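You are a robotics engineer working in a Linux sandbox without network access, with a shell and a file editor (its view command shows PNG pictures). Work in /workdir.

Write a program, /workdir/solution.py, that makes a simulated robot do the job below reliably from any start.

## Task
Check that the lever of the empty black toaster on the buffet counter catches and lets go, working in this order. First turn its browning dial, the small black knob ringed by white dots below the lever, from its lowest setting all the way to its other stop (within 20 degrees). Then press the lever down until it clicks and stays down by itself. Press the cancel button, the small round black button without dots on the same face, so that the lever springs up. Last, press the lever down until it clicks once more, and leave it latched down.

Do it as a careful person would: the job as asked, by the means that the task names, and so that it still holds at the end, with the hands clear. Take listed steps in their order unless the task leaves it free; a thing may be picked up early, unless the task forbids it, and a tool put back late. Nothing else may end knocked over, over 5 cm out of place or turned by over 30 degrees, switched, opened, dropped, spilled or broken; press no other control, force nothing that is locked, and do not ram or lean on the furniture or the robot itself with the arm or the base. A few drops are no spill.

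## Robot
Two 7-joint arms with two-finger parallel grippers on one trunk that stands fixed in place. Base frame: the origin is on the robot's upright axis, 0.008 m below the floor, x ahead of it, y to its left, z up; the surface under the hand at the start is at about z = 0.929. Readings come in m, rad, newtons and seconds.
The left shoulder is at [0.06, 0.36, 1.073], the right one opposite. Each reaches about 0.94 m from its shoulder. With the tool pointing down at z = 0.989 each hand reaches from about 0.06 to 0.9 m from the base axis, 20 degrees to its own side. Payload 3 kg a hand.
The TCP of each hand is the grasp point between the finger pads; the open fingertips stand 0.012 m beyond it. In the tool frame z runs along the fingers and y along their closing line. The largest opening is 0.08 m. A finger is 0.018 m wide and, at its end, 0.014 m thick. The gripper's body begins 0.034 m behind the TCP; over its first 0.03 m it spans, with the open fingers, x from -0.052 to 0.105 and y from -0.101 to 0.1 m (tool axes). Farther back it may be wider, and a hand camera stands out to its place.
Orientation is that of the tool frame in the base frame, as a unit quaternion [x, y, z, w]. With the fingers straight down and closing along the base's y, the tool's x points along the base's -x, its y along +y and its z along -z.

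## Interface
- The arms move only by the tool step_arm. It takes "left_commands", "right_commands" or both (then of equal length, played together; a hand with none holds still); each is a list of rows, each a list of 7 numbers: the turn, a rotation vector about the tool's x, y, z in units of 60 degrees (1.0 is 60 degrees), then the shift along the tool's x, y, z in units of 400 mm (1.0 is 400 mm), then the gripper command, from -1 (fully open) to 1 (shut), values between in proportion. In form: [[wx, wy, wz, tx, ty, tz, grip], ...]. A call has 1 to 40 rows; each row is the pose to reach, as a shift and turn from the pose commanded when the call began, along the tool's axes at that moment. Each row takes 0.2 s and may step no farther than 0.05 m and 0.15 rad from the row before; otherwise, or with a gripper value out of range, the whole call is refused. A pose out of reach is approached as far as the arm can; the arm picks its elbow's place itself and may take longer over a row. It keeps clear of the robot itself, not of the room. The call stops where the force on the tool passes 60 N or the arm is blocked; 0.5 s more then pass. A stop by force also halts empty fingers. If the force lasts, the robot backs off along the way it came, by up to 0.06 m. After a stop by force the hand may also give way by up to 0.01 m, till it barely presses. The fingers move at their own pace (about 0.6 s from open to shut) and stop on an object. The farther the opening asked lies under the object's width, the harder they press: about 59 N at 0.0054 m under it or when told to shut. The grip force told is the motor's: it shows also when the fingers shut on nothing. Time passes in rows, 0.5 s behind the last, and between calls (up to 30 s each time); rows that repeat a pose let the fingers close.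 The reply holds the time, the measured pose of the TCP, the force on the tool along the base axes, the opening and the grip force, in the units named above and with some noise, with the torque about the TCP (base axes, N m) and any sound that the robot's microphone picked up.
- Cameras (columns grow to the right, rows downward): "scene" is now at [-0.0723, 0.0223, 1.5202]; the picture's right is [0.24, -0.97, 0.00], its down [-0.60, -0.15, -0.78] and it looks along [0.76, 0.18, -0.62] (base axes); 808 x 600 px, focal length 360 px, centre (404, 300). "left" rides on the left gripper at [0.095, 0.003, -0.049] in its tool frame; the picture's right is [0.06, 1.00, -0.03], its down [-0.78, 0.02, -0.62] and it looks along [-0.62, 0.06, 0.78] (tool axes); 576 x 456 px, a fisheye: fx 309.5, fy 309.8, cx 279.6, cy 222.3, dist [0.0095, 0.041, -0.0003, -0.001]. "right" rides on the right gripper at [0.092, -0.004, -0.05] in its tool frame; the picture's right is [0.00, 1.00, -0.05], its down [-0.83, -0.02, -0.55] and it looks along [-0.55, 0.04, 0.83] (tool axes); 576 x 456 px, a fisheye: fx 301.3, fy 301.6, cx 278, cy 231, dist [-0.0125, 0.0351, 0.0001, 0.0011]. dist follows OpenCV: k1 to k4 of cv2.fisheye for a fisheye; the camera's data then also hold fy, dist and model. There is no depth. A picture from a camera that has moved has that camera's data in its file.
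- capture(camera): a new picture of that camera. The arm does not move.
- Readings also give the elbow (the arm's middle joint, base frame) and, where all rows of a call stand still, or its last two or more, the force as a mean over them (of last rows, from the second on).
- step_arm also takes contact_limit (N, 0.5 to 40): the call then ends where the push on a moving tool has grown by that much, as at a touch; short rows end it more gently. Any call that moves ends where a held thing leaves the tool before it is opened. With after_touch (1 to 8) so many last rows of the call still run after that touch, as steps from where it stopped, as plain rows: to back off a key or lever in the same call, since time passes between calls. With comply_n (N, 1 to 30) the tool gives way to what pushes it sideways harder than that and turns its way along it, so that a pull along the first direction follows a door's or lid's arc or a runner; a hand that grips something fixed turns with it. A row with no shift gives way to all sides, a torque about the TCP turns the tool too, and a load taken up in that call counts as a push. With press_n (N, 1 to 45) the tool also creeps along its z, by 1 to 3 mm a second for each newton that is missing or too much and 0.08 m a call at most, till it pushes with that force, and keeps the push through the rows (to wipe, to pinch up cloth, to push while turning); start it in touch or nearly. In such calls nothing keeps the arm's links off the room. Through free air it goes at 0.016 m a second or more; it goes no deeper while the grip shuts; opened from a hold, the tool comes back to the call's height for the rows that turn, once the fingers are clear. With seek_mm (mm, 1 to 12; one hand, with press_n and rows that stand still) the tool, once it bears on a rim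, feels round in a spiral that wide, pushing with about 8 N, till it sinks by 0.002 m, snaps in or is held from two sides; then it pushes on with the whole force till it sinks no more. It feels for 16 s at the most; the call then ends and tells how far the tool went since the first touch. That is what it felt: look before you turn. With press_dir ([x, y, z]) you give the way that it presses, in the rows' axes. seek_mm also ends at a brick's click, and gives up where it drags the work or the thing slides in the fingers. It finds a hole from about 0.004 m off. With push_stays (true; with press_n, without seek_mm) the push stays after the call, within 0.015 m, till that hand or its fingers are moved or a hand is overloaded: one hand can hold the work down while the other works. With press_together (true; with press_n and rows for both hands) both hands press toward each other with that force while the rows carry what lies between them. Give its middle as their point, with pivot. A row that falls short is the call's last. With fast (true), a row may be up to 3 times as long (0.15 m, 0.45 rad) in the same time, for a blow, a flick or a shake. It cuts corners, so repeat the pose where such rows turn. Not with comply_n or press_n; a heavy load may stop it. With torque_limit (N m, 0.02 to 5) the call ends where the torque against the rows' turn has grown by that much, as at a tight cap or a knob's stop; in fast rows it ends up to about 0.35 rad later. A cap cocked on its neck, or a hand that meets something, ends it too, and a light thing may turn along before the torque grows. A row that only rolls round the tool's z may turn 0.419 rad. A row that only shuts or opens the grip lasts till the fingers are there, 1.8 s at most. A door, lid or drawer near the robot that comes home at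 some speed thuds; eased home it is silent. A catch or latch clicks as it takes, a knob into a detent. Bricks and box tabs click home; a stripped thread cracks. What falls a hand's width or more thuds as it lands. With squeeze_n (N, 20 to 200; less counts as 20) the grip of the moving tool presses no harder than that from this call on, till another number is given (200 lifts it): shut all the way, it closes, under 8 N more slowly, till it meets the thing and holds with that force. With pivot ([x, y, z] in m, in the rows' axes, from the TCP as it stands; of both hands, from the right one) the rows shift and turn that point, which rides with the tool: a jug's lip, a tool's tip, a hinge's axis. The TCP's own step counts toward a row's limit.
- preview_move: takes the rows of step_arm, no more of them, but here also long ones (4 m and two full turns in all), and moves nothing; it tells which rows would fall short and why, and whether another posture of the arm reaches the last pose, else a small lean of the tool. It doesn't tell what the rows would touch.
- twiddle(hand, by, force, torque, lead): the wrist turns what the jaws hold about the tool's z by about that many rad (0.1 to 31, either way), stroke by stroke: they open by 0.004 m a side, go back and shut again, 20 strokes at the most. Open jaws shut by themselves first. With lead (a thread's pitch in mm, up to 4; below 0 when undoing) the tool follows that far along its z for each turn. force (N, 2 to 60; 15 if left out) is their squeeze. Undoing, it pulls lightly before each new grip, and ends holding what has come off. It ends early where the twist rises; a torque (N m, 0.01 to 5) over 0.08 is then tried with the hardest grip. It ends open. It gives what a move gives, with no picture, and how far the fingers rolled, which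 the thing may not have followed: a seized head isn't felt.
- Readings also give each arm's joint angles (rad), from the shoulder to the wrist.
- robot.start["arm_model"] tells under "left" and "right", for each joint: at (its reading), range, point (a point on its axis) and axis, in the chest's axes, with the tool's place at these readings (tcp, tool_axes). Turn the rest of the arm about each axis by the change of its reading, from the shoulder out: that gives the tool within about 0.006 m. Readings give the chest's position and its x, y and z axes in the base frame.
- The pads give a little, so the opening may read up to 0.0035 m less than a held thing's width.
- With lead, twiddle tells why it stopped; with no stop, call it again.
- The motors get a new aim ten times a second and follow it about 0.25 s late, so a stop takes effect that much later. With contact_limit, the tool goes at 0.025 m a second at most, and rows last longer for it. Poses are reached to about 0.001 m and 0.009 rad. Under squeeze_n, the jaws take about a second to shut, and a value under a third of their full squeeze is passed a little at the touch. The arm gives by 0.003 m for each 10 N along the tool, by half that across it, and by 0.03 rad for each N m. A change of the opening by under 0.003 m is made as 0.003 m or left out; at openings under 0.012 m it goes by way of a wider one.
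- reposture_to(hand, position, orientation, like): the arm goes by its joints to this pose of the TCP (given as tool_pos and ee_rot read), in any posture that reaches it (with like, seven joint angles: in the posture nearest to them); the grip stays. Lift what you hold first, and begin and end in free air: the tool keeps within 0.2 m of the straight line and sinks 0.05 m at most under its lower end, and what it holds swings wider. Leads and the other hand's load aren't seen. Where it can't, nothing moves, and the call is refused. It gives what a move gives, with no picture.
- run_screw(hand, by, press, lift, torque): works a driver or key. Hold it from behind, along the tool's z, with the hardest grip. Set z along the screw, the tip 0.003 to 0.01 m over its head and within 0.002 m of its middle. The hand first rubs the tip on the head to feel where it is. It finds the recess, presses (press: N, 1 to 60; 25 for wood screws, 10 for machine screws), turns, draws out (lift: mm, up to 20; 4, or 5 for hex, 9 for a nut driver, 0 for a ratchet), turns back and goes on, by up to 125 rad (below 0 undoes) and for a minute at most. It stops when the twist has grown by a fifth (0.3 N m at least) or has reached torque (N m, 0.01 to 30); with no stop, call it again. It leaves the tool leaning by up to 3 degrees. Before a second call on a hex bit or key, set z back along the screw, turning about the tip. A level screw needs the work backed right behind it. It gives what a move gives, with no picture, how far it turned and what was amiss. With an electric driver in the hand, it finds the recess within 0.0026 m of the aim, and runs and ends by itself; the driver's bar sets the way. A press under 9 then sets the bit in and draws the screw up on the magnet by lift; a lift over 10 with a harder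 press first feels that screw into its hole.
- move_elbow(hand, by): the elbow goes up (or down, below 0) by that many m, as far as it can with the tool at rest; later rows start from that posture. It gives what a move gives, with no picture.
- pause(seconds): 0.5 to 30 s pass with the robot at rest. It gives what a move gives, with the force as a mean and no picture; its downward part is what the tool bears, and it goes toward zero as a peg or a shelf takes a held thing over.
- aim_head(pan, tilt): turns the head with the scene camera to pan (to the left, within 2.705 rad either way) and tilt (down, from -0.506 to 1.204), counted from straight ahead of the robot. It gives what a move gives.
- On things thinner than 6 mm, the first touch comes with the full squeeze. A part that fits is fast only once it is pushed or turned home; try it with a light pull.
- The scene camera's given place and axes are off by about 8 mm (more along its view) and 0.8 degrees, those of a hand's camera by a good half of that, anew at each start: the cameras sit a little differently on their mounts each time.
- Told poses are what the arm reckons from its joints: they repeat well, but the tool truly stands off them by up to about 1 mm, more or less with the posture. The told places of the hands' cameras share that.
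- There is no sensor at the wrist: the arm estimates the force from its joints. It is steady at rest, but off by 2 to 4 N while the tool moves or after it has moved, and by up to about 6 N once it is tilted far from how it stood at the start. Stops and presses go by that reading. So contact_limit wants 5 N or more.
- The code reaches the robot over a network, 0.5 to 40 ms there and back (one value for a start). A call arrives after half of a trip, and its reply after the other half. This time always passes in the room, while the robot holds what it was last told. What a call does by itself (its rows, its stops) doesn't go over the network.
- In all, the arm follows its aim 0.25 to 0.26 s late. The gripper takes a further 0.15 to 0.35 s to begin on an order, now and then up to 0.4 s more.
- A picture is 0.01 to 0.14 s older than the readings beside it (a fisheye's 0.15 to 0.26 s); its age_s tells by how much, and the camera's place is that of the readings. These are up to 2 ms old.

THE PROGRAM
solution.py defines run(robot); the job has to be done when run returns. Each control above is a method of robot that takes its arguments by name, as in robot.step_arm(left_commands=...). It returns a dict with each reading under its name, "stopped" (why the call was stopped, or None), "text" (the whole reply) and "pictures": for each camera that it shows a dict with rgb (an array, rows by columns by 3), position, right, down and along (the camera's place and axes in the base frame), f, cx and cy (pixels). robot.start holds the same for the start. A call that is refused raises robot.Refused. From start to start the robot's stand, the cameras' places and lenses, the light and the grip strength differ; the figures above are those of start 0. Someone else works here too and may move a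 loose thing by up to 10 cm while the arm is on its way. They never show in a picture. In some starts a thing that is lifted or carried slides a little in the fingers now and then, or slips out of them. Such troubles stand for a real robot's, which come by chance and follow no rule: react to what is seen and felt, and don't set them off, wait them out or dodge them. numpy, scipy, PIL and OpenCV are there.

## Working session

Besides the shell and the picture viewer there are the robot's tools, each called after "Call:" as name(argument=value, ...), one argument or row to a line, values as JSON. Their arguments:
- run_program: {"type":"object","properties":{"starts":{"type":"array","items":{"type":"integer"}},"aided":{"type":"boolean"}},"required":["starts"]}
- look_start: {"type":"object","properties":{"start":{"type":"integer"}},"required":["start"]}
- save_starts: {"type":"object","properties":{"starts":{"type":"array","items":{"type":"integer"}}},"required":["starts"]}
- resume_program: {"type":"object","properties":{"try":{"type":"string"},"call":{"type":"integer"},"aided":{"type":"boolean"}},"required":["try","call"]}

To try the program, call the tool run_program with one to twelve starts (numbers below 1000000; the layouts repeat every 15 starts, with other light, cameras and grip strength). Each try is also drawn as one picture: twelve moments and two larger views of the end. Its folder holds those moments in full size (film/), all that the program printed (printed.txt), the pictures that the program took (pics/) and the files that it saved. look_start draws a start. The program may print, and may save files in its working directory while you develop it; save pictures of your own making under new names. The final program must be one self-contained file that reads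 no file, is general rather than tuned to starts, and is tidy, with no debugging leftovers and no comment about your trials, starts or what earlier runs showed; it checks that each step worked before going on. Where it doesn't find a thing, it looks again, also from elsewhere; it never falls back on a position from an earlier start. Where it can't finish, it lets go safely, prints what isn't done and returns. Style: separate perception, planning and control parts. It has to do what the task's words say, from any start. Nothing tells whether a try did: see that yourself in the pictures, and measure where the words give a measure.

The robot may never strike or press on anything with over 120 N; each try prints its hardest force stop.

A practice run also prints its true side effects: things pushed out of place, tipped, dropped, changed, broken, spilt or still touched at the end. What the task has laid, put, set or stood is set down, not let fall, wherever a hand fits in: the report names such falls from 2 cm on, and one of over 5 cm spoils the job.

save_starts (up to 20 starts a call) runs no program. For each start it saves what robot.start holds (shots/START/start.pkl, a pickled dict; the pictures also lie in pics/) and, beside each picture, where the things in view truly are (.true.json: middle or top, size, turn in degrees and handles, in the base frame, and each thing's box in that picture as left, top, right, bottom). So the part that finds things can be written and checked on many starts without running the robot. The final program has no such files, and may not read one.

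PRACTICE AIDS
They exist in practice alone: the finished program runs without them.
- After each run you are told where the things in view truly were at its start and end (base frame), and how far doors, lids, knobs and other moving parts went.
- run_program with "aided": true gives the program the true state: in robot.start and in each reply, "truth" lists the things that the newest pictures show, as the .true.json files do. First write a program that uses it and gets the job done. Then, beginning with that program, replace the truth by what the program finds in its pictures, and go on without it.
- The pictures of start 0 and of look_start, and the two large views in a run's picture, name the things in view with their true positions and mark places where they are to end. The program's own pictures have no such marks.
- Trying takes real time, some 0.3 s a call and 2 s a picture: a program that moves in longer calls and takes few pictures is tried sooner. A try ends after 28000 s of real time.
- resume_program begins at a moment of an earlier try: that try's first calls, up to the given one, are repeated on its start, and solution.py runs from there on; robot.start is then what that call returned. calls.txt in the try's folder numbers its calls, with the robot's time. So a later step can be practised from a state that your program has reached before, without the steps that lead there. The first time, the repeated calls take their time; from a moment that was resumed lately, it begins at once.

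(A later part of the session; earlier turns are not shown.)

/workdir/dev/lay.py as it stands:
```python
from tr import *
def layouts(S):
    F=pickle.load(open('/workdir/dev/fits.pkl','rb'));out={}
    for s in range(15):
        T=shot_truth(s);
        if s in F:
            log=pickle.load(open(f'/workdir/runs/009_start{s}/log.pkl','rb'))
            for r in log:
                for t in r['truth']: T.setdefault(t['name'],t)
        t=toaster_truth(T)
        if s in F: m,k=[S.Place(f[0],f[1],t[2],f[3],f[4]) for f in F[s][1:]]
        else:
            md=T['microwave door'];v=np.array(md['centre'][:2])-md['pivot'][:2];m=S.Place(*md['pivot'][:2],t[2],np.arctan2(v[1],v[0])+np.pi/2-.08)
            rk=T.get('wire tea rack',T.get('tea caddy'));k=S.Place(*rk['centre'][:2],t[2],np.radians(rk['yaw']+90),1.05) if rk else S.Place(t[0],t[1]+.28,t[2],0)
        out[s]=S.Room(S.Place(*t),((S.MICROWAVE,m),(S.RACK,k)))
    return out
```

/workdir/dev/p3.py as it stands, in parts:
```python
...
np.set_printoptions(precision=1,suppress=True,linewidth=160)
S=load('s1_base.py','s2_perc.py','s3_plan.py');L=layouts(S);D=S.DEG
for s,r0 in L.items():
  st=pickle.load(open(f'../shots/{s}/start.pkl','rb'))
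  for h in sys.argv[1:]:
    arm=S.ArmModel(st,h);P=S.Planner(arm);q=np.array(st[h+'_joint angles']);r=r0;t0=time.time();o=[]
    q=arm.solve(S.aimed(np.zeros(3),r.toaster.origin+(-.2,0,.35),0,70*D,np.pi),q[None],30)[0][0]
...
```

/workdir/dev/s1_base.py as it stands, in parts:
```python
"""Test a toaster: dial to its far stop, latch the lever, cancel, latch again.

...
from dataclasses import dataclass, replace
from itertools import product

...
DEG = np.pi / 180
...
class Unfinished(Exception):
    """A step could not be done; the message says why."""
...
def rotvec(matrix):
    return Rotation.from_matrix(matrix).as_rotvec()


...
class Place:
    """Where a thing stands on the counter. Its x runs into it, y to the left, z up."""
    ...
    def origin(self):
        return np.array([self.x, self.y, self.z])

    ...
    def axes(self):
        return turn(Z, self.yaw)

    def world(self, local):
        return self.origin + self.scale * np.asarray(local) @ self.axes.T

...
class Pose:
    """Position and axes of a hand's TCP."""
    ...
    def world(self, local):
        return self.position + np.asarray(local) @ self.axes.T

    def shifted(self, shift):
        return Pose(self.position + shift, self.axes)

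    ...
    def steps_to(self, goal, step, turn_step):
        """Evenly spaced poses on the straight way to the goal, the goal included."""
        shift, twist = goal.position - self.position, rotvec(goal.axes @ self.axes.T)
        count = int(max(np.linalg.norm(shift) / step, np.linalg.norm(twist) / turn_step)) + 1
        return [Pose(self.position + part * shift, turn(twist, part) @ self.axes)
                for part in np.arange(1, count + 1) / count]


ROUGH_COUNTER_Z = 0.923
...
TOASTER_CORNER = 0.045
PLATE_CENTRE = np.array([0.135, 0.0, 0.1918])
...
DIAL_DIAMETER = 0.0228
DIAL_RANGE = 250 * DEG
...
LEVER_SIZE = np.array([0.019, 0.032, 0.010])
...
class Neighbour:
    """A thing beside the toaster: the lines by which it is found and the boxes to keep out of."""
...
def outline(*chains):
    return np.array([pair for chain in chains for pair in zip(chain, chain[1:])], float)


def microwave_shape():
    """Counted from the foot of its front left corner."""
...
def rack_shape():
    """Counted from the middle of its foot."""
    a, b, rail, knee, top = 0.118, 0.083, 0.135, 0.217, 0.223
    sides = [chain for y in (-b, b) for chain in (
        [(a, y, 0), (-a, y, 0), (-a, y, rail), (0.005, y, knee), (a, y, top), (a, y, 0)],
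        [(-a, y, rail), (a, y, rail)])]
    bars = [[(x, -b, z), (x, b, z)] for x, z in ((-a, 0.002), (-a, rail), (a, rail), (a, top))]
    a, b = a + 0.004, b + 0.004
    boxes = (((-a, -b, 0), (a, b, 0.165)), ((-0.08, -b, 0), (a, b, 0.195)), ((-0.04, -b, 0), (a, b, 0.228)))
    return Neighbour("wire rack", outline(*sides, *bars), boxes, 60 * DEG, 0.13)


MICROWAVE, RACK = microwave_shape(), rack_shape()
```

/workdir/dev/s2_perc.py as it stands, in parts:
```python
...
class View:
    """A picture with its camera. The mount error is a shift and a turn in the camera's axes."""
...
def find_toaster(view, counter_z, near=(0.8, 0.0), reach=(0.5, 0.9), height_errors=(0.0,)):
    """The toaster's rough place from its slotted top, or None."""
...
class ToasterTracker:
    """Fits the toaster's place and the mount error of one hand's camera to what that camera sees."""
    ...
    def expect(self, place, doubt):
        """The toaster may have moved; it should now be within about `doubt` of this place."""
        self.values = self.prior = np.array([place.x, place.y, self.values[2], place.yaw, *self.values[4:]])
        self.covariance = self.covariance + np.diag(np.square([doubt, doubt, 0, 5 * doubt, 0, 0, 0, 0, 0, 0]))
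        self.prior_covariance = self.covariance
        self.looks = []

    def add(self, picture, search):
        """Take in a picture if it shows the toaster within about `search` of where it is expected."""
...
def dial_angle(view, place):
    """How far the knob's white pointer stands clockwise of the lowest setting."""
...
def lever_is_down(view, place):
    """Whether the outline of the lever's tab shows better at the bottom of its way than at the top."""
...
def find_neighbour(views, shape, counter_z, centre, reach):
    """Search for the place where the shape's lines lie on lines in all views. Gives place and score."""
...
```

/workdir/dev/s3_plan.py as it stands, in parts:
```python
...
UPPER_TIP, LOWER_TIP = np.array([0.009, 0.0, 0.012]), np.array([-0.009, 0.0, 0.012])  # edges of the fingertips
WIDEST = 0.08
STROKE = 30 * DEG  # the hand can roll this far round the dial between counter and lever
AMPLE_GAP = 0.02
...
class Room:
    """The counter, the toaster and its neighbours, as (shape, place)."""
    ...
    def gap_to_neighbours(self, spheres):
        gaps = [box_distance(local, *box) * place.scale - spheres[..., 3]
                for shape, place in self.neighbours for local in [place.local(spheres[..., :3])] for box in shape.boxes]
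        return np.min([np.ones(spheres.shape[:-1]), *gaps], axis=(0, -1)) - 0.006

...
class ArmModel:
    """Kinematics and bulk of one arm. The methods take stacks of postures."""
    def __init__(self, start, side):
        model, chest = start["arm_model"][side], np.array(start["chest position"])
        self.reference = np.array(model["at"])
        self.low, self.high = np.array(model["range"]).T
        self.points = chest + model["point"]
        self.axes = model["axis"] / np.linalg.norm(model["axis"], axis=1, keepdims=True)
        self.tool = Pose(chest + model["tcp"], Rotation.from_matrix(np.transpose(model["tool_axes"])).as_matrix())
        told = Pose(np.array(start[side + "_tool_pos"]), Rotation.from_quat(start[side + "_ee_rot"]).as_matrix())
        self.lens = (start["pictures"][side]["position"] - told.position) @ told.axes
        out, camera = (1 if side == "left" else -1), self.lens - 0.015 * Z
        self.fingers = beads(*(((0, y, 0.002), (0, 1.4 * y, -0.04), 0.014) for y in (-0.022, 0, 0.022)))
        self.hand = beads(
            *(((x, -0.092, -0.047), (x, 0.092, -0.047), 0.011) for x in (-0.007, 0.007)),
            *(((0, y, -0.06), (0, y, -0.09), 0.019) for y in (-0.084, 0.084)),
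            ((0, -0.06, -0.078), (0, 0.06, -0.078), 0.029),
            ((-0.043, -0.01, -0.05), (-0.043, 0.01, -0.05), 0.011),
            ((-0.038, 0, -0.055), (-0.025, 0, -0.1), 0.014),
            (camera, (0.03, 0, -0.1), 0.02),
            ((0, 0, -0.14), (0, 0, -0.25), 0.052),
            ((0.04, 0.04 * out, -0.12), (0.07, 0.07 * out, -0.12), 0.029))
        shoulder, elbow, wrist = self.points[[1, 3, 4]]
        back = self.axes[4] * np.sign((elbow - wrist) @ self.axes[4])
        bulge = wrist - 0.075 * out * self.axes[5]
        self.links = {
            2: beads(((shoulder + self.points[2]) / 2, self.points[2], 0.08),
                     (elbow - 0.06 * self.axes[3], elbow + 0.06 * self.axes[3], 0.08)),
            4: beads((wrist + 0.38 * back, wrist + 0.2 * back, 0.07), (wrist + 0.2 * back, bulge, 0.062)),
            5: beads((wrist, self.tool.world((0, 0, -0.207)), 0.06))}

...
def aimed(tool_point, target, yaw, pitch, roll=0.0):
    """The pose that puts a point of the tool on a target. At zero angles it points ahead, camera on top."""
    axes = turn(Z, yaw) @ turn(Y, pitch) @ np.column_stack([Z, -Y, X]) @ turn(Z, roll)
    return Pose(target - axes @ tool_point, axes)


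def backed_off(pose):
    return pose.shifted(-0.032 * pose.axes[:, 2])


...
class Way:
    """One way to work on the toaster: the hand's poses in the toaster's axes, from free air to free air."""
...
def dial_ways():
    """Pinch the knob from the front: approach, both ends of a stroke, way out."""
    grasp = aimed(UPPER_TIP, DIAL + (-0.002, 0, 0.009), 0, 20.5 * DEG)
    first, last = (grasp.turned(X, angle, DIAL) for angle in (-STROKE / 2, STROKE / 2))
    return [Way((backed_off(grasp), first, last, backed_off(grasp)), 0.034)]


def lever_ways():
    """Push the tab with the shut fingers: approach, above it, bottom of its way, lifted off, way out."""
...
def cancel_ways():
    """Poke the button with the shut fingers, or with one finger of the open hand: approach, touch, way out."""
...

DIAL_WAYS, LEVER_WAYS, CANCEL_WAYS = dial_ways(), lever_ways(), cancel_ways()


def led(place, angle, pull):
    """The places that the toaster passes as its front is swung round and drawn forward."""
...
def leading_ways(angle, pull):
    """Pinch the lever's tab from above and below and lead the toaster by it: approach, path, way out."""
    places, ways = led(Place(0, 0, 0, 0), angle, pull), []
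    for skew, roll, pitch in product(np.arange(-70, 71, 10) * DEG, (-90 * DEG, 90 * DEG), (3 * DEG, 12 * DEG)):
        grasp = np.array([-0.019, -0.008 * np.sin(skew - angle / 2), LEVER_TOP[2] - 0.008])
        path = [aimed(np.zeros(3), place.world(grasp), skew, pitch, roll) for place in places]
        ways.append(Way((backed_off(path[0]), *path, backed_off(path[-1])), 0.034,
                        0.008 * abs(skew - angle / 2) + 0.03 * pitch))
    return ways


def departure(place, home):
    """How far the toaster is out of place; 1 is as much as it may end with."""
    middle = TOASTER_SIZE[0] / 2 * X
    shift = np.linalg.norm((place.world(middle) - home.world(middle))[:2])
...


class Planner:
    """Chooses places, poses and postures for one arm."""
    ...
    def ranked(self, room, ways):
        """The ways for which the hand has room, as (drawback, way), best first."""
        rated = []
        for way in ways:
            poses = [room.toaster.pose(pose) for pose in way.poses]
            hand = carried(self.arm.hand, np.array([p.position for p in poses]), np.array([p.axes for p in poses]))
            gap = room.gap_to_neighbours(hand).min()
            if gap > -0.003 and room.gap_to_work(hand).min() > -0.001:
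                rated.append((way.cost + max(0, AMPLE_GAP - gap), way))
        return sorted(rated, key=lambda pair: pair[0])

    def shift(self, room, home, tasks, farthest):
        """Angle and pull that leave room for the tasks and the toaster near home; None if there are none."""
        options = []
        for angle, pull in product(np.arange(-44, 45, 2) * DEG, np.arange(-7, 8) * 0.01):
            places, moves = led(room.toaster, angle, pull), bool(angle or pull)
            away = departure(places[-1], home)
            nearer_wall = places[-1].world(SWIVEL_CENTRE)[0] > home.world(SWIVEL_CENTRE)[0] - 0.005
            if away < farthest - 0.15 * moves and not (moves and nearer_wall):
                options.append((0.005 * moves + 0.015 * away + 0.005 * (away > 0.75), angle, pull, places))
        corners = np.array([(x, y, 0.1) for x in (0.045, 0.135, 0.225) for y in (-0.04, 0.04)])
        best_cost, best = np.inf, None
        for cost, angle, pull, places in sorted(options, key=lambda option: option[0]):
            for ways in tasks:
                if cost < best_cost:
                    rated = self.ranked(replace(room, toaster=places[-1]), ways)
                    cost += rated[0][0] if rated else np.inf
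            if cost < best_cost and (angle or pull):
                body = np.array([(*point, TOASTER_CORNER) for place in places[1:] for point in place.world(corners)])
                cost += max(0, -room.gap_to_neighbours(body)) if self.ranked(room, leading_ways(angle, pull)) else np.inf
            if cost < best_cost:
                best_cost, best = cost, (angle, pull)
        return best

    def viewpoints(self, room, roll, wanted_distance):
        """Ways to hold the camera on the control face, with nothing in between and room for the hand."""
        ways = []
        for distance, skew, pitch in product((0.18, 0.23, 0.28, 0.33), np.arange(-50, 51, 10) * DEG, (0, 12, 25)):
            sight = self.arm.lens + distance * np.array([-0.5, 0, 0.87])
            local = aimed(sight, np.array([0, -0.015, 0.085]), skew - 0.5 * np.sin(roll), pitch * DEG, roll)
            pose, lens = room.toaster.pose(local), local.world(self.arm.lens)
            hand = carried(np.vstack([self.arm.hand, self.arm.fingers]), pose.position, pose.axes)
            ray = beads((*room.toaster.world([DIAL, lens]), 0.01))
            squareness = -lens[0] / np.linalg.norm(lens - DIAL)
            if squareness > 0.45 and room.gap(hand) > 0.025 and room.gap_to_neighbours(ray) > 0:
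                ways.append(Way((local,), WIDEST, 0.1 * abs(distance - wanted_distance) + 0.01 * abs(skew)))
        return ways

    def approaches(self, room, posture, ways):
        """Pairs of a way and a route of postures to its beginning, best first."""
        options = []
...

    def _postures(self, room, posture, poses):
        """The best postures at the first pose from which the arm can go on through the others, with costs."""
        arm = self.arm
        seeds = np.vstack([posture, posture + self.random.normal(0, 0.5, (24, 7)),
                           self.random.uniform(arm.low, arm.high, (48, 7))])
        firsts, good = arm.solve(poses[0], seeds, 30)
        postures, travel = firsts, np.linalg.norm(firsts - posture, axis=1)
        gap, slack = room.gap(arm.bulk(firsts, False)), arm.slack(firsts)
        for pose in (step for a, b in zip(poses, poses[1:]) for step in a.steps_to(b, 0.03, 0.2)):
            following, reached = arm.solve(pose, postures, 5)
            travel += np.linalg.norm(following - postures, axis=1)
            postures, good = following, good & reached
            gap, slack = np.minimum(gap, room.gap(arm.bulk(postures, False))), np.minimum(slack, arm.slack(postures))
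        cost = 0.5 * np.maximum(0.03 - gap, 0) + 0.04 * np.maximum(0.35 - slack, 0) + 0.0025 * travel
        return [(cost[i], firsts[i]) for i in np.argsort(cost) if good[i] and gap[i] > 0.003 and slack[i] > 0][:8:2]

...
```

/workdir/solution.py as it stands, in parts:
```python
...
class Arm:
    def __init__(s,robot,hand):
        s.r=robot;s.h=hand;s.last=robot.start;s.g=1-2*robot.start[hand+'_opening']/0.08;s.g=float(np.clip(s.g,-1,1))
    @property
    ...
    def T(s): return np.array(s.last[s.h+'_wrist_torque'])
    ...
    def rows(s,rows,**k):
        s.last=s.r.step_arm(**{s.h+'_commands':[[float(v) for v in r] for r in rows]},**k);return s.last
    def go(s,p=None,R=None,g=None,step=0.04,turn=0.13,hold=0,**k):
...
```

View /workdir/pics/a.png

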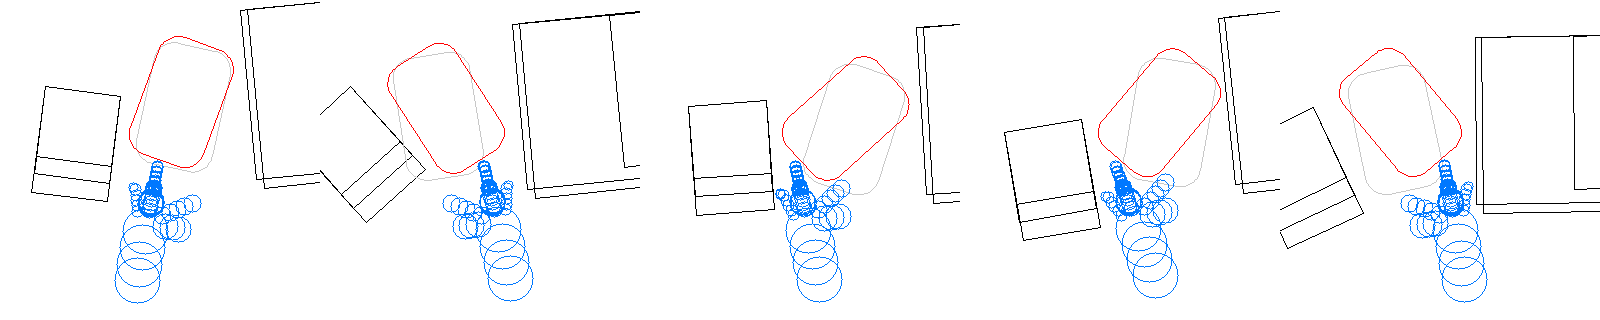

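```bash
cd /workdir/dev; python - <<'E'
s=open('s3_plan.py').read()
a=s.index('        corners = np.array([(x, y, 0.1)');b=s.index('    def viewpoints(')
s=s[:a]+'''        best_cost, best = np.inf, None
        for cost, angle, pull in sorted(options):
            for drawback in self._shift_drawbacks(room, angle, pull, tasks):
                cost += drawback
                if cost >= best_cost:
                    break
            else:
                best_cost, best = cost, (angle, pull)
        return best

    def _shift_drawbacks(self, room, angle, pull, tasks):
        """What speaks against a shift, piece by piece, the quickest to tell first."""
        yield 0
        places = led(room.toaster, angle, pull)
        jobs = [(replace(room, toaster=places[-1]), ways) for ways in tasks]
        if angle or pull:
            corners = np.array([(x, y, 0.1) for x in np.linspace(0.045, 0.225, 7) for y in (-0.04, 0.04)])
            body = np.array([(*point, TOASTER_CORNER) for place in places[1:] for point in place.world(corners)])
            yield 2 * max(0, -room.gap_to_neighbours(body))
            jobs.append((room, leading_ways(angle, pull)))
        chosen = []
        for where, ways in jobs:
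            rated = self.ranked(where, ways)
            yield min((drawback - 0.7 * way.cost for drawback, way in rated), default=np.inf)
            chosen.append((where, [way for _, way in rated[:3]]))
        for where, ways in chosen:
            yield min((cost for way in ways for cost, _ in self._postures(where, way, self.arm.reference, 0)), default=0.05)

'''+s[b:]
s=s.replace("(away > 0.75), angle, pull, places))","(away > 0.75), angle, pull))")
s=s.replace("np.arange(-7, 8) * 0.01","np.arange(-10, 11) * 0.01")
s=s.replace('''            poses = [room.toaster.pose(pose) for pose in way.poses]
            options += [(drawback + cost, way, first) for cost, first in self._postures(room, posture, poses)]''','''            options += [(drawback + cost, way, first) for cost, first in self._postures(room, way, posture)]''')
s=s.replace('''    def _postures(self, room, posture, poses):
        """The best postures at the first pose from which the arm can go on through the others, with costs."""
        arm = self.arm
''','''    def _postures(self, room, way, posture, laziness=1):
        """The best postures from which the arm can follow a way, with costs; lazily, near the given one."""
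        arm, poses = self.arm, [room.toaster.pose(pose) for pose in way.poses]
''')
s=s.replace("firsts, np.linalg.norm(firsts - posture, axis=1)","firsts, laziness * np.linalg.norm(firsts - posture, axis=1)")
s=s.replace('''    places, ways = led(Place(0, 0, 0, 0), angle, pull), []
''','''    places = led(Place(0, 0, 0, 0), angle, pull)
''').replace('''        ways.append(Way((backed_off(path[0]), *path, backed_off(path[-1])), 0.034,
                        0.008 * abs(skew - angle / 2) + 0.03 * pitch))
    return ways
''','''        yield Way((backed_off(path[0]), *path, backed_off(path[-1])), 0.034, 0.008 * abs(skew - angle / 2) + 0.03 * pitch)
''')
open('s3_plan.py','w').write(s)
s=open('s1_base.py').read()
s=s.replace("MICROWAVE, RACK = microwave_shape(), rack_shape()\n",'''MICROWAVE, RACK = microwave_shape(), rack_shape()
# Where things may stand as long as they have not been looked at, counted from the toaster's foot.
UNSEEN = Neighbour("unseen", outline(), (((-0.17, -1, 0), (1, 1, 0.3)), ((-0.12, -1, 0), (1, -0.3, 0.53))), 0, 0)
''')
s=s.replace('''((-0.04, -b, 0), (a, b, 0.228)))''','''((-0.04, -b, 0), (a, b, 0.228)),
             ((-0.1, b, 0), (a, 0.4, 0.15)))  # the last is for the bins beside it''')
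open('s1_base.py','w').write(s)
E
sed -i "s/  for h in sys.argv\[1:\]:/  for h in sys.argv[1:] or ['right' if np.hypot(r0.toaster.x-.06,r0.toaster.y+.36)<.77 else 'left']:/" p3.py; python p3.py
cat > s4_ctrl.py <<'E'


# =============================================================================
# Control
# =============================================================================

class Hand:
    """Moves one hand and keeps its latest readings."""

    def __init__(self, robot, side):
        self.robot, self.side, self.reading = robot, side, robot.start
        self.aim, self.asked_opening = self.pose, self.opening
        self.heard = ""

    @property
    def pose(self):
        return Pose(np.array(self.reading[self.side + "_tool_pos"]),
                    Rotation.from_quat(self.reading[self.side + "_ee_rot"]).as_matrix())

    @property
    def posture(self):
        return np.array(self.reading[self.side + "_joint angles"])

    @property
    def opening(self):
        return self.reading[self.side + "_opening"]

    def picture(self):
        return self.robot.capture(camera=self.side)["pictures"][self.side]

    def move(self, goal, step=0.01, turn_step=0.12, **options):
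        """Go straight to a pose, by at most `step` and `turn_step` a row. False if stopped on the way."""
        poses = self.aim.steps_to(goal, step, turn_step)
        grip = np.clip(1 - 2 * self.asked_opening / WIDEST, -1, 1)
        for part in (poses[first:first + 40] for first in range(0, len(poses), 40)):
            rows = np.array([[*rotvec(self.aim.axes.T @ pose.axes) / (60 * DEG),
                              *(pose.position - self.aim.position) @ self.aim.axes / 0.4, grip] for pose in part])
            if not self._note(self.robot.step_arm(**{self.side + "_commands": rows.tolist()}, **options), part[-1]):
                return False
        return True

    def grip(self, opening):
        """Open or shut the fingers; they press as lightly as they can."""
        if opening != self.asked_opening:
            self.asked_opening = opening
            self.move(self.aim, squeeze_n=20)

    def reposture(self, goal, posture):
        """Go to a pose by the joints, in about this posture. False if that isn't done."""
        try:
            reading = self.robot.reposture_to(hand=self.side, position=goal.position.tolist(), like=posture.tolist(),
                                              orientation=Rotation.from_matrix(goal.axes).as_quat().tolist())
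        except self.robot.Refused:
            return False
        return self._note(reading, goal)

    def _note(self, reading, goal):
        self.reading = reading
        self.heard += str(reading.get("heard", ""))
        self.aim = self.pose if reading["stopped"] else goal
        return not reading["stopped"]


class Job:
    """The steps of the job. Each checks its own outcome and raises Unfinished if that is wrong."""

    def __init__(self, robot):
        self.robot = robot
        self.hands = {side: Hand(robot, side) for side in ("left", "right")}
        self.hand = self.planner = self.tracker = self.home = self.way_out = None
        self.neighbours = ()

    @property
    def toaster(self):
        return self.tracker.place

    @property
    def room(self):
        return Room(self.toaster, self.neighbours)

    # ---- getting about ----

    def approach(self, ways, room=None):
        """Bring the hand to the beginning of the best of these ways, and give that way."""
        room = room or self.room
        for attempt in range(4):
            options = self.planner.approaches(room, self.hand.posture, ways)
            way, route = next(islice(options, attempt, None), (None, None))
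            if way is None:
                break
            goals = [*map(self.planner.arm.pose, route[:-1]), room.toaster.pose(way.poses[0])]
            if all(self.hand.reposture(goal, posture) for goal, posture in zip(goals, route)):
                self.hand.grip(way.opening)
                return way
            if self.hand.reading["stopped"]:
                break
        raise Unfinished("the arm finds no free way to the toaster")

    def go_in(self, pose):
        """The last stretch up to the toaster, given up at any touch."""
        self.way_out = self.hand.aim.position - pose.position
        if not self.hand.move(pose, contact_limit=7):
            raise Unfinished("the hand met something on its way in")

    def back_out(self, moved_to=None):
        """Let go and draw back the way that the hand came in."""
        if self.way_out is not None:
            if self.hand.opening > self.hand.asked_opening + 0.003:
                self.hand.grip(CLEAR_OPENING)
            self.hand.move(self.hand.aim.shifted(self.way_out))
            self.tracker.expect(moved_to or self.toaster, 0.01 if moved_to else 0.002)
            self.way_out = None

    # ---- looking ----

    def spot_toaster(self):
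        """Find the toaster with the head's camera, the hands drawn out of its view."""
        for side, hand in self.hands.items():
            hand.move(Pose(np.array([0.36, 0.4 if side == "left" else -0.4, 1.36]), hand.aim.axes), step=0.04)
        for pan, tilt in ((0.05, 0.55), (0.35, 0.45), (-0.3, 0.45), (0.8, 0.55), (-0.8, 0.55)):
            self.robot.aim_head(pan=pan, tilt=tilt)
            view = View(self.robot.capture(camera="scene")["pictures"]["scene"])
            place = find_toaster(view, ROUGH_COUNTER_Z, height_errors=(-0.025, 0, 0.025))
            if place:
                return place
        raise Unfinished("the toaster is nowhere to be seen")

    def survey(self):
        """Find the toaster and its neighbours, and how the working hand's camera sits."""
        place = self.toaster if self.tracker else self.spot_toaster()
        if self.hand is None:
            self.hand = self.hands[working_side(self.robot.start, place)]
            self.planner = Planner(ArmModel(self.robot.start, self.hand.side))
        pictures, tracker = [], None
        for way in 2 * SURVEY_WAYS:
            square = replace(place, yaw=0.0)
            self.approach(way, Room(square, ((UNSEEN, square),)))
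            picture = self.hand.picture()
            if tracker is None:
                found = find_toaster(View(picture), place.z, place.world(PLATE_CENTRE)[:2], (0.3, 0.3))
                tracker = found and ToasterTracker(found)
            if tracker and tracker.add(picture, 0.012):
                pictures.append(picture)
                place = tracker.place
            else:
                pictures, tracker = [], None
            if len(pictures) == len(SURVEY_WAYS):
                break
        else:
            raise Unfinished("the hand's camera doesn't find the toaster")
        self.tracker = tracker
        self.find_neighbours(pictures)
        for roll, distance in ((0, 0.28), (-55 * DEG, 0.18), (55 * DEG, 0.18), (0, 0.18)):
            pictures.append(self.look(roll, distance, 0.012).picture)
        self.find_neighbours(pictures)
        self.home = self.home or self.toaster

    def find_neighbours(self, pictures):
        views, toaster = [self.tracker.view(picture) for picture in pictures], self.toaster
        found = [(shape, *find_neighbour(views, shape, toaster.z, toaster.origin[:2] + offset, (0.18, 0.2)))
                 for shape, offset in ((MICROWAVE, (-0.07, -0.22)), (RACK, (0, 0.28)))]
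        self.neighbours = tuple((shape, place) for shape, place, score in found if score > 0.04)

    def look(self, roll=0.0, distance=0.18, search=0.008):
        """Look at the control face from a free place."""
        self.approach(self.planner.viewpoints(self.room, roll, distance))
        return self.glance(search)

    def glance(self, search=0.004):
        """Look at the control face from where the hand is."""
        picture = self.hand.picture()
        if not self.tracker.add(picture, search):
            raise Unfinished("the toaster is not where it was")
        return self.tracker.view(picture)

    # ---- working ----

    def make_room(self, tasks, farthest):
        """Lead the toaster by its lever to where the hand has room for the tasks, if it has none now."""
        for attempt in range(4):
            shift = self.planner.shift(self.room, self.home, tasks, farthest)
            if shift is None:
                raise Unfinished("there is no room for the hand at the toaster")
            if not any(shift):
                return
            way = self.approach(list(leading_ways(*shift)))
            grasp, *path = (self.toaster.pose(pose) for pose in way.poses[1:-1])
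            self.go_in(grasp)
            self.hand.grip(0)
            if abs(self.hand.opening - LEVER_SIZE[2]) > 0.006:
                raise Unfinished("the fingers missed the lever")
            if not all(self.hand.move(pose, contact_limit=20) for pose in path):
                raise Unfinished("the toaster doesn't slide")
            self.back_out(led(self.toaster, *shift)[-1])
            self.look(distance=0.28, search=0.012)
            self.look()

    def turn_dial(self):
        """Turn the knob clockwise, stroke by stroke, till it is seen at its stop."""
        for torque_limit in (0.15, 0.2, 0.25, 0.3, None):
            angle = dial_angle(self.look(), self.toaster)
            if angle > DIAL_RANGE - 10 * DEG:
                return
            if torque_limit is None:
                raise Unfinished("the dial doesn't go to its stop")
            way = self.approach(DIAL_WAYS)
            self.glance()
            first, last = (self.toaster.pose(pose) for pose in way.poses[1:3])
            self.go_in(first)
            for _ in range(int((DIAL_RANGE - angle) / STROKE) + 1):
                self.hand.grip(CLEAR_OPENING)
                self.hand.move(first)
                self.hand.grip(0)
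                if abs(self.hand.opening - DIAL_DIAMETER) > 0.005:
                    break
                if not self.hand.move(last, turn_step=0.05, torque_limit=torque_limit):
                    break
            self.back_out()

    def latch(self):
        """Press the lever till it clicks, and see that it stays down."""
        for extra in (0.002, 0.005, 0.008):
            way = self.approach(LEVER_WAYS)
            above, bottom, lifted = (self.toaster.pose(pose) for pose in way.poses[1:4])
            self.go_in(above)
            self.hand.heard = ""
            self.hand.move(bottom.shifted(-extra * Z), contact_limit=35)
            self.hand.move(lifted)
            self.back_out()
            if lever_is_down(self.look(), self.toaster):
                return
        raise Unfinished("the lever doesn't stay down")

    def cancel(self):
        """Press the cancel button bit by bit till the lever is heard to spring up, and see that it is up."""
        for deepest in (0.005, 0.007, 0.009):
            way = self.approach(CANCEL_WAYS)
            self.glance()
            touch, inward = self.toaster.pose(way.poses[1]), self.toaster.axes[:, 0]
            self.go_in(touch.shifted(-0.003 * inward))
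            self.hand.heard = ""
            for depth in np.arange(0.001, deepest, 0.001):
                if not self.hand.move(touch.shifted(depth * inward)) or "pop" in self.hand.heard:
                    break
            self.back_out()
            if not lever_is_down(self.look(), self.toaster):
                return
        raise Unfinished("the lever doesn't spring up")


def run(robot):
    job = Job(robot)
    steps = [("find the toaster", job.survey),
             ("make room at the dial", lambda: job.make_room((DIAL_WAYS, CANCEL_WAYS, LEVER_WAYS), 2.4)),
             ("turn the dial to its stop", job.turn_dial),
             ("latch the lever", job.latch),
             ("release it with the cancel button", job.cancel),
             ("put the toaster back", lambda: job.make_room((LEVER_WAYS,), 0.85)),
             ("latch the lever again", job.latch)]
    for index, (_, step) in enumerate(steps):
        try:
            step()
        except (Unfinished, robot.Refused) as trouble:
            job.back_out()
            print(f"Stopped, as {trouble}. Not done: {'; '.join(name for name, _ in steps[index:])}.")
            return
    print("Done.")
E
python - <<'E'
s=open('s3_plan.py').read()
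s=s.replace("DIAL_WAYS, LEVER_WAYS, CANCEL_WAYS = dial_ways(), lever_ways(), cancel_ways()\n",'''def survey_ways(back, aside, height, yaw):
    """Look down on the counter from above all that may stand on it."""
    return [Way((aimed(np.zeros(3), np.array([-back, part * aside, height]), part * yaw, 72 * DEG, np.pi),), 0.0, 0.02 * (1 - part))
            for part in (1, 0.6, 0.2)]


DIAL_WAYS, LEVER_WAYS, CANCEL_WAYS = dial_ways(), lever_ways(), cancel_ways()
SURVEY_WAYS = [survey_ways(0.19, 0, 0.4, 0), survey_ways(0.21, 0.13, 0.34, -30 * DEG), survey_ways(0.22, -0.11, 0.34, 25 * DEG)]


def working_side(start, toaster):
    """The right hand, whose wrist bulges away from the microwave, unless the toaster is far from it."""
    shoulder = ArmModel(start, "right").points[1]
    return "right" if np.linalg.norm((toaster.origin - shoulder)[:2]) < 0.765 else "left"
''')
s=s.replace("WIDEST = 0.08\n","WIDEST, CLEAR_OPENING = 0.08, 0.034\n").replace(", 0.034)",", CLEAR_OPENING)").replace("), 0.034, 0.008","), CLEAR_OPENING, 0.008").replace("Way((local,), WIDEST,","Way((local,), CLEAR_OPENING,")
open('s3_plan.py','w').write(s)
s=open('s1_base.py').read()
s=s.replace("import product","import islice, product")
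open('s1_base.py','w').write(s)
E
cat > dbg.py <<'E'


# ---- DEBUG WRAPPER (not in final) ----
import pickle, time
_run = run
def run(robot):
    np.set_printoptions(precision=2, suppress=True, linewidth=170)
    out = open('o.txt', 'w'); LOG = []; T = {}; J = []
    def P(*a): print(*a, file=out, flush=True)
    def tt():
        if 'toaster browning dial' not in T or 'toaster lever' not in T: return None
        d = T['toaster browning dial']; yaw = np.arctan2(d['axis'][1], d['axis'][0])
        L = np.array(T['toaster lever']['centre'][:2]) - T['toaster lever']['handles'][0][:2]; yaw = (yaw + np.arctan2(L[1], L[0])) / 2
        p = d['pivot']; return np.array([p[0] - .03 * np.sin(yaw), p[1] + .03 * np.cos(yaw), p[2] - .038, yaw])
    class R:
        start = robot.start; Refused = robot.Refused
        def __getattr__(s, n):
            def f(**k):
                try: r = getattr(robot, n)(**k)
                except robot.Refused as e: P('REFUSED', n, str(e)[:200]); raise
                for t in r.get('truth') or []: T[t['name']] = t
                h = J[0].hand.side if J and J[0].hand else None
                if h and n != 'capture':
                    o = {a: b for a, b in k.items() if a in ('contact_limit', 'torque_limit', 'squeeze_n')}
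                    P('  ', n[:4], '%.1f' % r['t'], o or '', np.array(r[h + '_tool_pos']) * 1e3, 'F', np.array(r[h + '_force']), 'M', np.array(r[h + '_wrist_torque']), r[h + '_opening'], 'q', np.array(r[h + '_joint angles']), r['stopped'] or '', r.get('heard', ''))
                return r
            return f
    def wrap(cls, name, after):
        f = getattr(cls, name)
        def g(s, *a, **k):
            r = f(s, *a, **k); after(s, a, r); return r
        setattr(cls, name, g)
    wrap(Job, '__init__', lambda s, a, r: J.append(s))
    def added(s, a, r):
        t = tt(); LOG.append(dict(pic=a[0], values=s.values, ok=r, truth=dict(T), t=t, fresh=len(s.looks) <= 1))
        n = s.looks[-1][1] if r else []
        P('LOOK', len(LOG) - 1, r, len(n), 'err', None if t is None else (s.values[:4] - t) * (1e3, 1e3, 1e3, 57.3), 'at', s.values[:4] * (1e3, 1e3, 1e3, 57.3), 'mnt', s.values[4:] * 1e3)
    wrap(ToasterTracker, 'add', added)
    wrap(ToasterTracker, 'expect', lambda s, a, r: P('EXPECT', s.values[:4] * (1e3, 1e3, 1e3, 57.3)))
    wrap(Planner, 'shift', lambda s, a, r: P('SHIFT', r and (round(r[0] / DEG), round(r[1] * 1e3)), 'dep %.2f' % departure(a[0].toaster, a[1]), [[round(c * 1e3) for c, _ in s.ranked(a[0], w)[:1]] for w in a[2]]))
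    wrap(Job, 'find_neighbours', lambda s, a, r: P('NEIGH', [(p.origin * 1e3, round(p.yaw / DEG), round(p.scale, 2)) for _, p in s.neighbours]))
    for name in ('survey', 'make_room', 'turn_dial', 'latch', 'cancel'): wrap(Job, name, lambda s, a, r, name=name: P('DONE', name))
    G = globals()
    for name, key in (('dial_angle', 'toaster browning dial'), ('lever_is_down', 'toaster lever')):
        def g(*a, f=G[name], name=name, key=key):
            r = f(*a); P('SEE', name, r, T.get(key, {}).get('now')); return r
        G[name] = g
    try: _run(R())
    finally: pickle.dump(LOG, open('log.pkl', 'wb'))
E
cat > mk.sh <<'E'
#!/bin/sh
# mk.sh [dbg]
cd /workdir/dev; cat s1_base.py s2_perc.py s3_plan.py s4_ctrl.py $@ > ../solution.py; python -c "import ast;ast.parse(open('../solution.py').read())"; cd ..; python -c "import solution"; rm -rf __pycache__; wc -l solution.py
E
chmod +x mk.sh; ./mk.sh dbg.py
```

```text
0 l v3 v3 [-14 30] S5 dep0.7 v2 D3(s0.08) v3 C1 L1 [0 0] L1 11s
1 r v3 [0 0] D4 C1 L1 [0 0] L1 3s
2 r v3 [-14 10] S1 dep0.5 v2 D1 C1 L1 [0 0] L1 7s
3 r v3 v2 [-8 10] S2 dep0.3 v2 D1 C1 L1 [0 0] L1 7s
4 r v3 [-4 10] S2 dep0.2 v2 D1 C1 L1 [0 0] L1 6s
5 l v2 v4 [-32 50] S5(h11) dep1.2 v2 D1 C1 L1 [14 -30] S4 dep0.6 v2 L1(h13) 14s
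6 r v5 [-4 10] S2 dep0.2 v2 D1 C1 L1 [0 0] L1 5s
7 r v3 [-2 10] S2 dep0.2 v2 D1 C1 L1 [0 0] L1 5s
8 r v3 [-12 10] S2 dep0.4 v2 D1 C1 L1 [0 0] L1 5s
9 r v3 v3 [10 10] S1 dep0.3 v2 D1 C1 L1 [0 0] L1 7s
10 r v3 v6 [-14 90] S1 dep1.8 v2 D1(h14)(s0.12) C1 L1 NOSHIFT 9s
11 r v3 [-10 30] S2 dep0.6 v2 D1(h9) C1 L1 [0 0] L1 6s
12 r v5 [-18 20] S1 dep0.6 v2 D1 C1 L1 [0 0] L1 9s
13 l v3 v7 [40 10] S6(h0) dep1.3 v2 D3 C1 L1 [-20 10] S2 dep0.7 v2 L1 21s
14 l v2 v2 [32 40] S4(h6) dep1.1 v2 D1 C1 L1 [-12 -30] S2 dep0.7 v2 L1(h5) 18s
1095 solution.py
```

Call:
run_program(
  starts=[1,2,5],
  aided=true,
)

```text
start 1: the program ran to its end; ended at 75 s after 37 calls; force stops 0; side effects: toaster lever was not taken as far as it goes; picture: runs/010_start1/film.png
truly, at the start (base frame, m): toaster browning dial middle [0.64, 0.017, 0.951], turned to 0.0 degrees (shut 0.0, open 250.0); toaster lever middle [0.742, 0.067, 1.039], slid to -0.0 (shut 0.0, open 0.076); toaster cancel button middle [0.632, 0.077, 0.951], slid to -0.0 (shut 0.0, open 0.002); microwave door middle [0.605, -0.318, 1.066], turned to 0.0 degrees (shut 0.0, open 100.0); breakfast plate middle [0.845, -0.208, 1.236], turned -87.0 degrees; breakfast plate middle [0.846, -0.209, 1.229], turned -93.0 degrees; breakfast plate middle [0.845, -0.209, 1.223], turned -91.0 degrees; breakfast plate middle [0.845, -0.209, 1.216], turned -88.0 degrees; wrapped napkin refill middle [0.763, -0.453, 1.263], turned -84.0 degrees; napkin dispenser middle [0.763, -0.453, 1.294], turned -84.0 degrees; dispenser napkin middle [0.762, -0.456, 1.304], its own corners [[0.701, -0.388, 1.304], [0.712, -0.527, 1.304], [0.82, -0.523, 1.305], [0.809, -0.385, 1.305]], 100% lying open; dispenser napkin middle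 [0.766, -0.456, 1.303], its own corners [[0.705, -0.388, 1.303], [0.716, -0.526, 1.303], [0.824, -0.523, 1.304], [0.813, -0.384, 1.303]], 100% lying open; wrapped napkin bundle middle [0.763, -0.453, 1.403], turned -84.0 degrees; microwave turntable middle [0.786, -0.308, 0.961], turned to 0.0 degrees (shut 0.0, open 90.0); tea caddy middle [0.658, 0.27, 0.973], turned -80.0 degrees; toaster middle [0.772, 0.073, 1.008], turned -79.0 degrees
truly, at the end (base frame, m): toaster browning dial middle [0.64, 0.017, 0.951], turned to 0.0 degrees (shut 0.0, open 250.0); toaster lever middle [0.742, 0.067, 1.039], slid to -0.0 (shut 0.0, open 0.076); toaster cancel button middle [0.632, 0.077, 0.951], slid to -0.0 (shut 0.0, open 0.002); toaster middle [0.772, 0.073, 1.008], turned -79.0 degrees; tea sachet middle [0.625, 0.231, 0.928], turned -81.0 degrees; stirrer drawer middle [0.563, 0.144, 0.75], slid to 0.0 (shut 0.0, open 0.38); tea sachet middle [0.703, 0.244, 0.928], turned -81.0 degrees; tea caddy middle [0.658, 0.27, 0.973], turned -80.0 degrees; wire tea rack middle [0.658, 0.27, 1.033], turned -80.0 degrees; tea sachet middle [0.614, 0.295, 0.928], turned -80.0 degrees; tea sachet middle [0.693, 0.309, 0.928], turned -80.0 degrees; microwave door middle [0.605, -0.318, 1.066], turned to 0.0 degrees (shut 0.0, open 100.0); microwave turntable middle [0.786, -0.308, 0.961], turned to 0.0 degrees (shut 0.0, open 90.0); breakfast plate middle [0.845, -0.209, 1.216], turned -88.0 degrees; breakfast plate middle [0.845, -0.209, 1.223], turned -91.0 degrees; breakfast plate middle [0.846, -0.209, 1.229], turned -93.0 degrees
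truly, parts that move: toaster browning dial turns from 0 (shut) to 250 (open) degrees: 0 at the start, 0 to 0 on the way, 0 at the end; toaster lever slides from 0 (shut) to 76 (open) mm: -0 at the start, -0 to -0 on the way, -0 at the end; toaster cancel button slides from 0 (shut) to 2 (open) mm: -0 at the start, -0 to -0 on the way, -0 at the end; microwave door turns from 0 (shut) to 100 (open) degrees: 0 at the start, 0 to 0 on the way, 0 at the end; microwave turntable turns from 0 (shut) to 90 (open) degrees: 0 at the start, 0 to 0 on the way, 0 at the end; microwave time dial turns from 0 (shut) to 330 (open) degrees: 0 at the start, 0 to 0 on the way, 0 at the end; stirrer drawer slides from 0 (shut) to 380 (open) mm: 0 at the start, 0 to 0 on the way, 0 at the end
Stopped, as the toaster is not where it was. Not done: turn the dial to its stop; latch the lever; release it with the cancel button; put the toaster back; latch the lever again.

start 2: the program ran to its end; ended at 104 s after 58 calls; force stops 0; side effects: toaster lever was not taken as far as it goes; picture: runs/010_start2/film.png
truly, at the start (base frame, m): toaster browning dial middle [0.669, 0.03, 0.963], turned to 0.0 degrees (shut 0.0, open 250.0); toaster lever middle [0.758, 0.1, 1.052], slid to -0.0 (shut 0.0, open 0.076); breakfast plate middle [0.761, -0.164, 1.248], turned -127.0 degrees; breakfast plate middle [0.761, -0.165, 1.242], turned -133.0 degrees; breakfast plate middle [0.761, -0.165, 1.235], turned -131.0 degrees; breakfast plate middle [0.761, -0.165, 1.228], turned -128.0 degrees; microwave door middle [0.627, -0.26, 1.079], turned to 0.0 degrees (shut 0.0, open 100.0); dispenser napkin middle [0.782, -0.4, 1.317], its own corners [[0.721, -0.331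, 1.317], [0.732, -0.47, 1.317], [0.839, -0.467, 1.318], [0.829, -0.329, 1.319]], 100% lying open; wrapped napkin bundle middle [0.782, -0.397, 1.417], turned -84.0 degrees; napkin dispenser middle [0.782, -0.397, 1.307], turned -84.0 degrees; dispenser napkin middle [0.786, -0.399, 1.316], its own corners [[0.725, -0.331, 1.316], [0.735, -0.469, 1.316], [0.843, -0.467, 1.318], [0.833, -0.328, 1.316]], 100% lying open; wrapped napkin refill middle [0.782, -0.397, 1.276], turned -84.0 degrees; tea caddy middle [0.696, 0.345, 0.985], turned -89.0 degrees; tea sachet middle [0.657, 0.31, 0.94], turned -89.0 degrees
truly, at the end (base frame, m): toaster browning dial middle [0.641, 0.077, 0.963], turned to 0.0 degrees (shut 0.0, open 250.0); toaster lever middle [0.742, 0.128, 1.052], slid to -0.0 (shut 0.0, open 0.076); toaster cancel button middle [0.632, 0.136, 0.963], slid to -0.0 (shut 0.0, open 0.002); toaster middle [0.772, 0.135, 1.02], turned -78.0 degrees; tea sachet middle [0.657, 0.31, 0.94], turned -89.0 degrees; stirrer drawer middle [0.589, 0.202, 0.762], slid to 0.0 (shut 0.0, open 0.38); tea sachet middle [0.736, 0.311, 0.94], turned -89.0 degrees; tea caddy middle [0.696, 0.345, 0.985], turned -89.0 degrees; wire tea rack middle [0.696, 0.345, 1.036], turned -89.0 degrees; tea sachet middle [0.656, 0.379, 0.94], turned -89.0 degrees; tea sachet middle [0.735, 0.381, 0.94], turned -89.0 degrees; microwave door middle [0.627, -0.26, 1.079], turned to 0.0 degrees (shut 0.0, open 100.0); breakfast plate middle [0.761, -0.165, 1.228], turned -128.0 degrees; breakfast plate middle [0.761, -0.165, 1.235], turned -131.0 degrees; microwave turntable middle [0.807, -0.251, 0.974], turned to 0.0 degrees (shut 0.0, open 90.0); breakfast plate middle [0.761, -0.165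, 1.242], turned -133.0 degrees
truly, parts that move: toaster browning dial turns from 0 (shut) to 250 (open) degrees: 0 at the start, 0 to 0 on the way, 0 at the end; toaster lever slides from 0 (shut) to 76 (open) mm: -0 at the start, -0 to 3.5 on the way, -0 at the end; microwave door turns from 0 (shut) to 100 (open) degrees: 0 at the start, 0 to 0 on the way, 0 at the end; microwave time dial turns from 0 (shut) to 330 (open) degrees: 0 at the start, 0 to 0 on the way, 0 at the end; microwave turntable turns from 0 (shut) to 90 (open) degrees: 0 at the start, 0 to 0 on the way, 0 at the end; stirrer drawer slides from 0 (shut) to 380 (open) mm: 0 at the start, 0 to 0 on the way, 0 at the end; toaster cancel button slides from 0 (shut) to 2 (open) mm: -0 at the start, -0 to -0 on the way, -0 at the end
Stopped, as the toaster is not where it was. Not done: turn the dial to its stop; latch the lever; release it with the cancel button; put the toaster back; latch the lever again.

start 5: the program ran to its end; ended at 97 s after 40 calls; force stops 0; side effects: toaster was pushed out of place; toaster lever was not taken as far as it goes; picture: runs/010_start5/film.png
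truly, at the start (base frame, m): toaster browning dial middle [0.728, 0.171, 0.966], turned to 0.0 degrees (shut 0.0, open 250.0); toaster lever middle [0.793, 0.264, 1.054], slid to -0.0 (shut 0.0, open 0.076); microwave door middle [0.616, -0.083, 1.081], turned to 0.0 degrees (shut 0.0, open 100.0); dispenser napkin middle [0.759, -0.236, 1.317], its own corners [[0.704, -0.162, 1.317], [0.702, -0.301, 1.318], [0.81, -0.308, 1.318], [0.812, -0.17, 1.319]], 100% lying open; napkin dispenser middle [0.759, -0.233, 1.307], turned -90.0 degrees; dispenser napkin middle [0.763, -0.236, 1.316], its own corners [[0.708, -0.162, 1.316], [0.706, -0.301, 1.316], [0.814, -0.308, 1.318], [0.816, -0.17, 1.316]], 100% lying open; wrapped napkin refill middle [0.759, -0.233, 1.277], turned -90.0 degrees; microwave time dial middle [0.593, -0.333, 1.087], turned to 0.0 degrees (shut 0.0, open 330.0); tea sachet middle [0.652, 0.451, 0.943], turned -66.0 degrees
truly, at the end (base frame, m): toaster browning dial middle [0.63, 0.246, 0.966], turned to 0.0 degrees (shut 0.0, open 250.0); toaster lever middle [0.729, 0.303, 1.054], slid to -0.0 (shut 0.0, open 0.076); toaster cancel button middle [0.619, 0.305, 0.966], slid to -0.0 (shut 0.0, open 0.002); toaster middle [0.759, 0.31, 1.023], turned -76.0 degrees; microwave door middle [0.616, -0.083, 1.081], turned to 0.0 degrees (shut 0.0, open 100.0); microwave time dial middle [0.593, -0.333, 1.087], turned to 0.0 degrees (shut 0.0, open 330.0); tea caddy middle [0.675, 0.499, 0.988], turned -65.0 degrees; wire tea rack middle [0.674, 0.499, 1.044], turned -65.0 degrees; tea sachet middle [0.726, 0.485, 0.943], turned -66.0 degrees; stirrer drawer middle [0.62, 0.381, 0.764], slid to 0.0 (shut 0.0, open 0.38); tea sachet middle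 [0.698, 0.548, 0.943], turned -65.0 degrees; dispenser napkin middle [0.759, -0.236, 1.317], its own corners [[0.704, -0.162, 1.317], [0.702, -0.301, 1.318], [0.81, -0.308, 1.318], [0.812, -0.17, 1.319]], 100% lying open; wrapped napkin bundle middle [0.759, -0.233, 1.413], turned -90.0 degrees; dispenser napkin middle [0.763, -0.236, 1.316], its own corners [[0.708, -0.162, 1.316], [0.706, -0.301, 1.316], [0.814, -0.308, 1.318], [0.816, -0.17, 1.316]], 100% lying open; breakfast plate middle [0.839, 0.016, 1.23], turned -142.0 degrees; napkin dispenser middle [0.759, -0.233, 1.307], turned -90.0 degrees
truly, parts that move: toaster browning dial turns from 0 (shut) to 250 (open) degrees: 0 at the start, 0 to 0 on the way, 0 at the end; toaster lever slides from 0 (shut) to 76 (open) mm: -0 at the start, -0 to 0.5 on the way, -0 at the end; microwave door turns from 0 (shut) to 100 (open) degrees: 0 at the start, 0 to 0 on the way, 0 at the end; microwave time dial turns from 0 (shut) to 330 (open) degrees: 0 at the start, 0 to 0 on the way, 0 at the end; toaster cancel button slides from 0 (shut) to 2 (open) mm: -0 at the start, -0 to -0 on the way, -0 at the end; microwave turntable turns from 0 (shut) to 90 (open) degrees: 0 at the start, 0 to 0 on the way, 0 at the end; stirrer drawer slides from 0 (shut) to 380 (open) mm: 0 at the start, 0 to 0 on the way, 0 at the end
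Stopped, as the toaster is not where it was. Not done: make room at the dial; turn the dial to its stop; latch the lever; release it with the cancel button; put the toaster back; latch the lever again.
```

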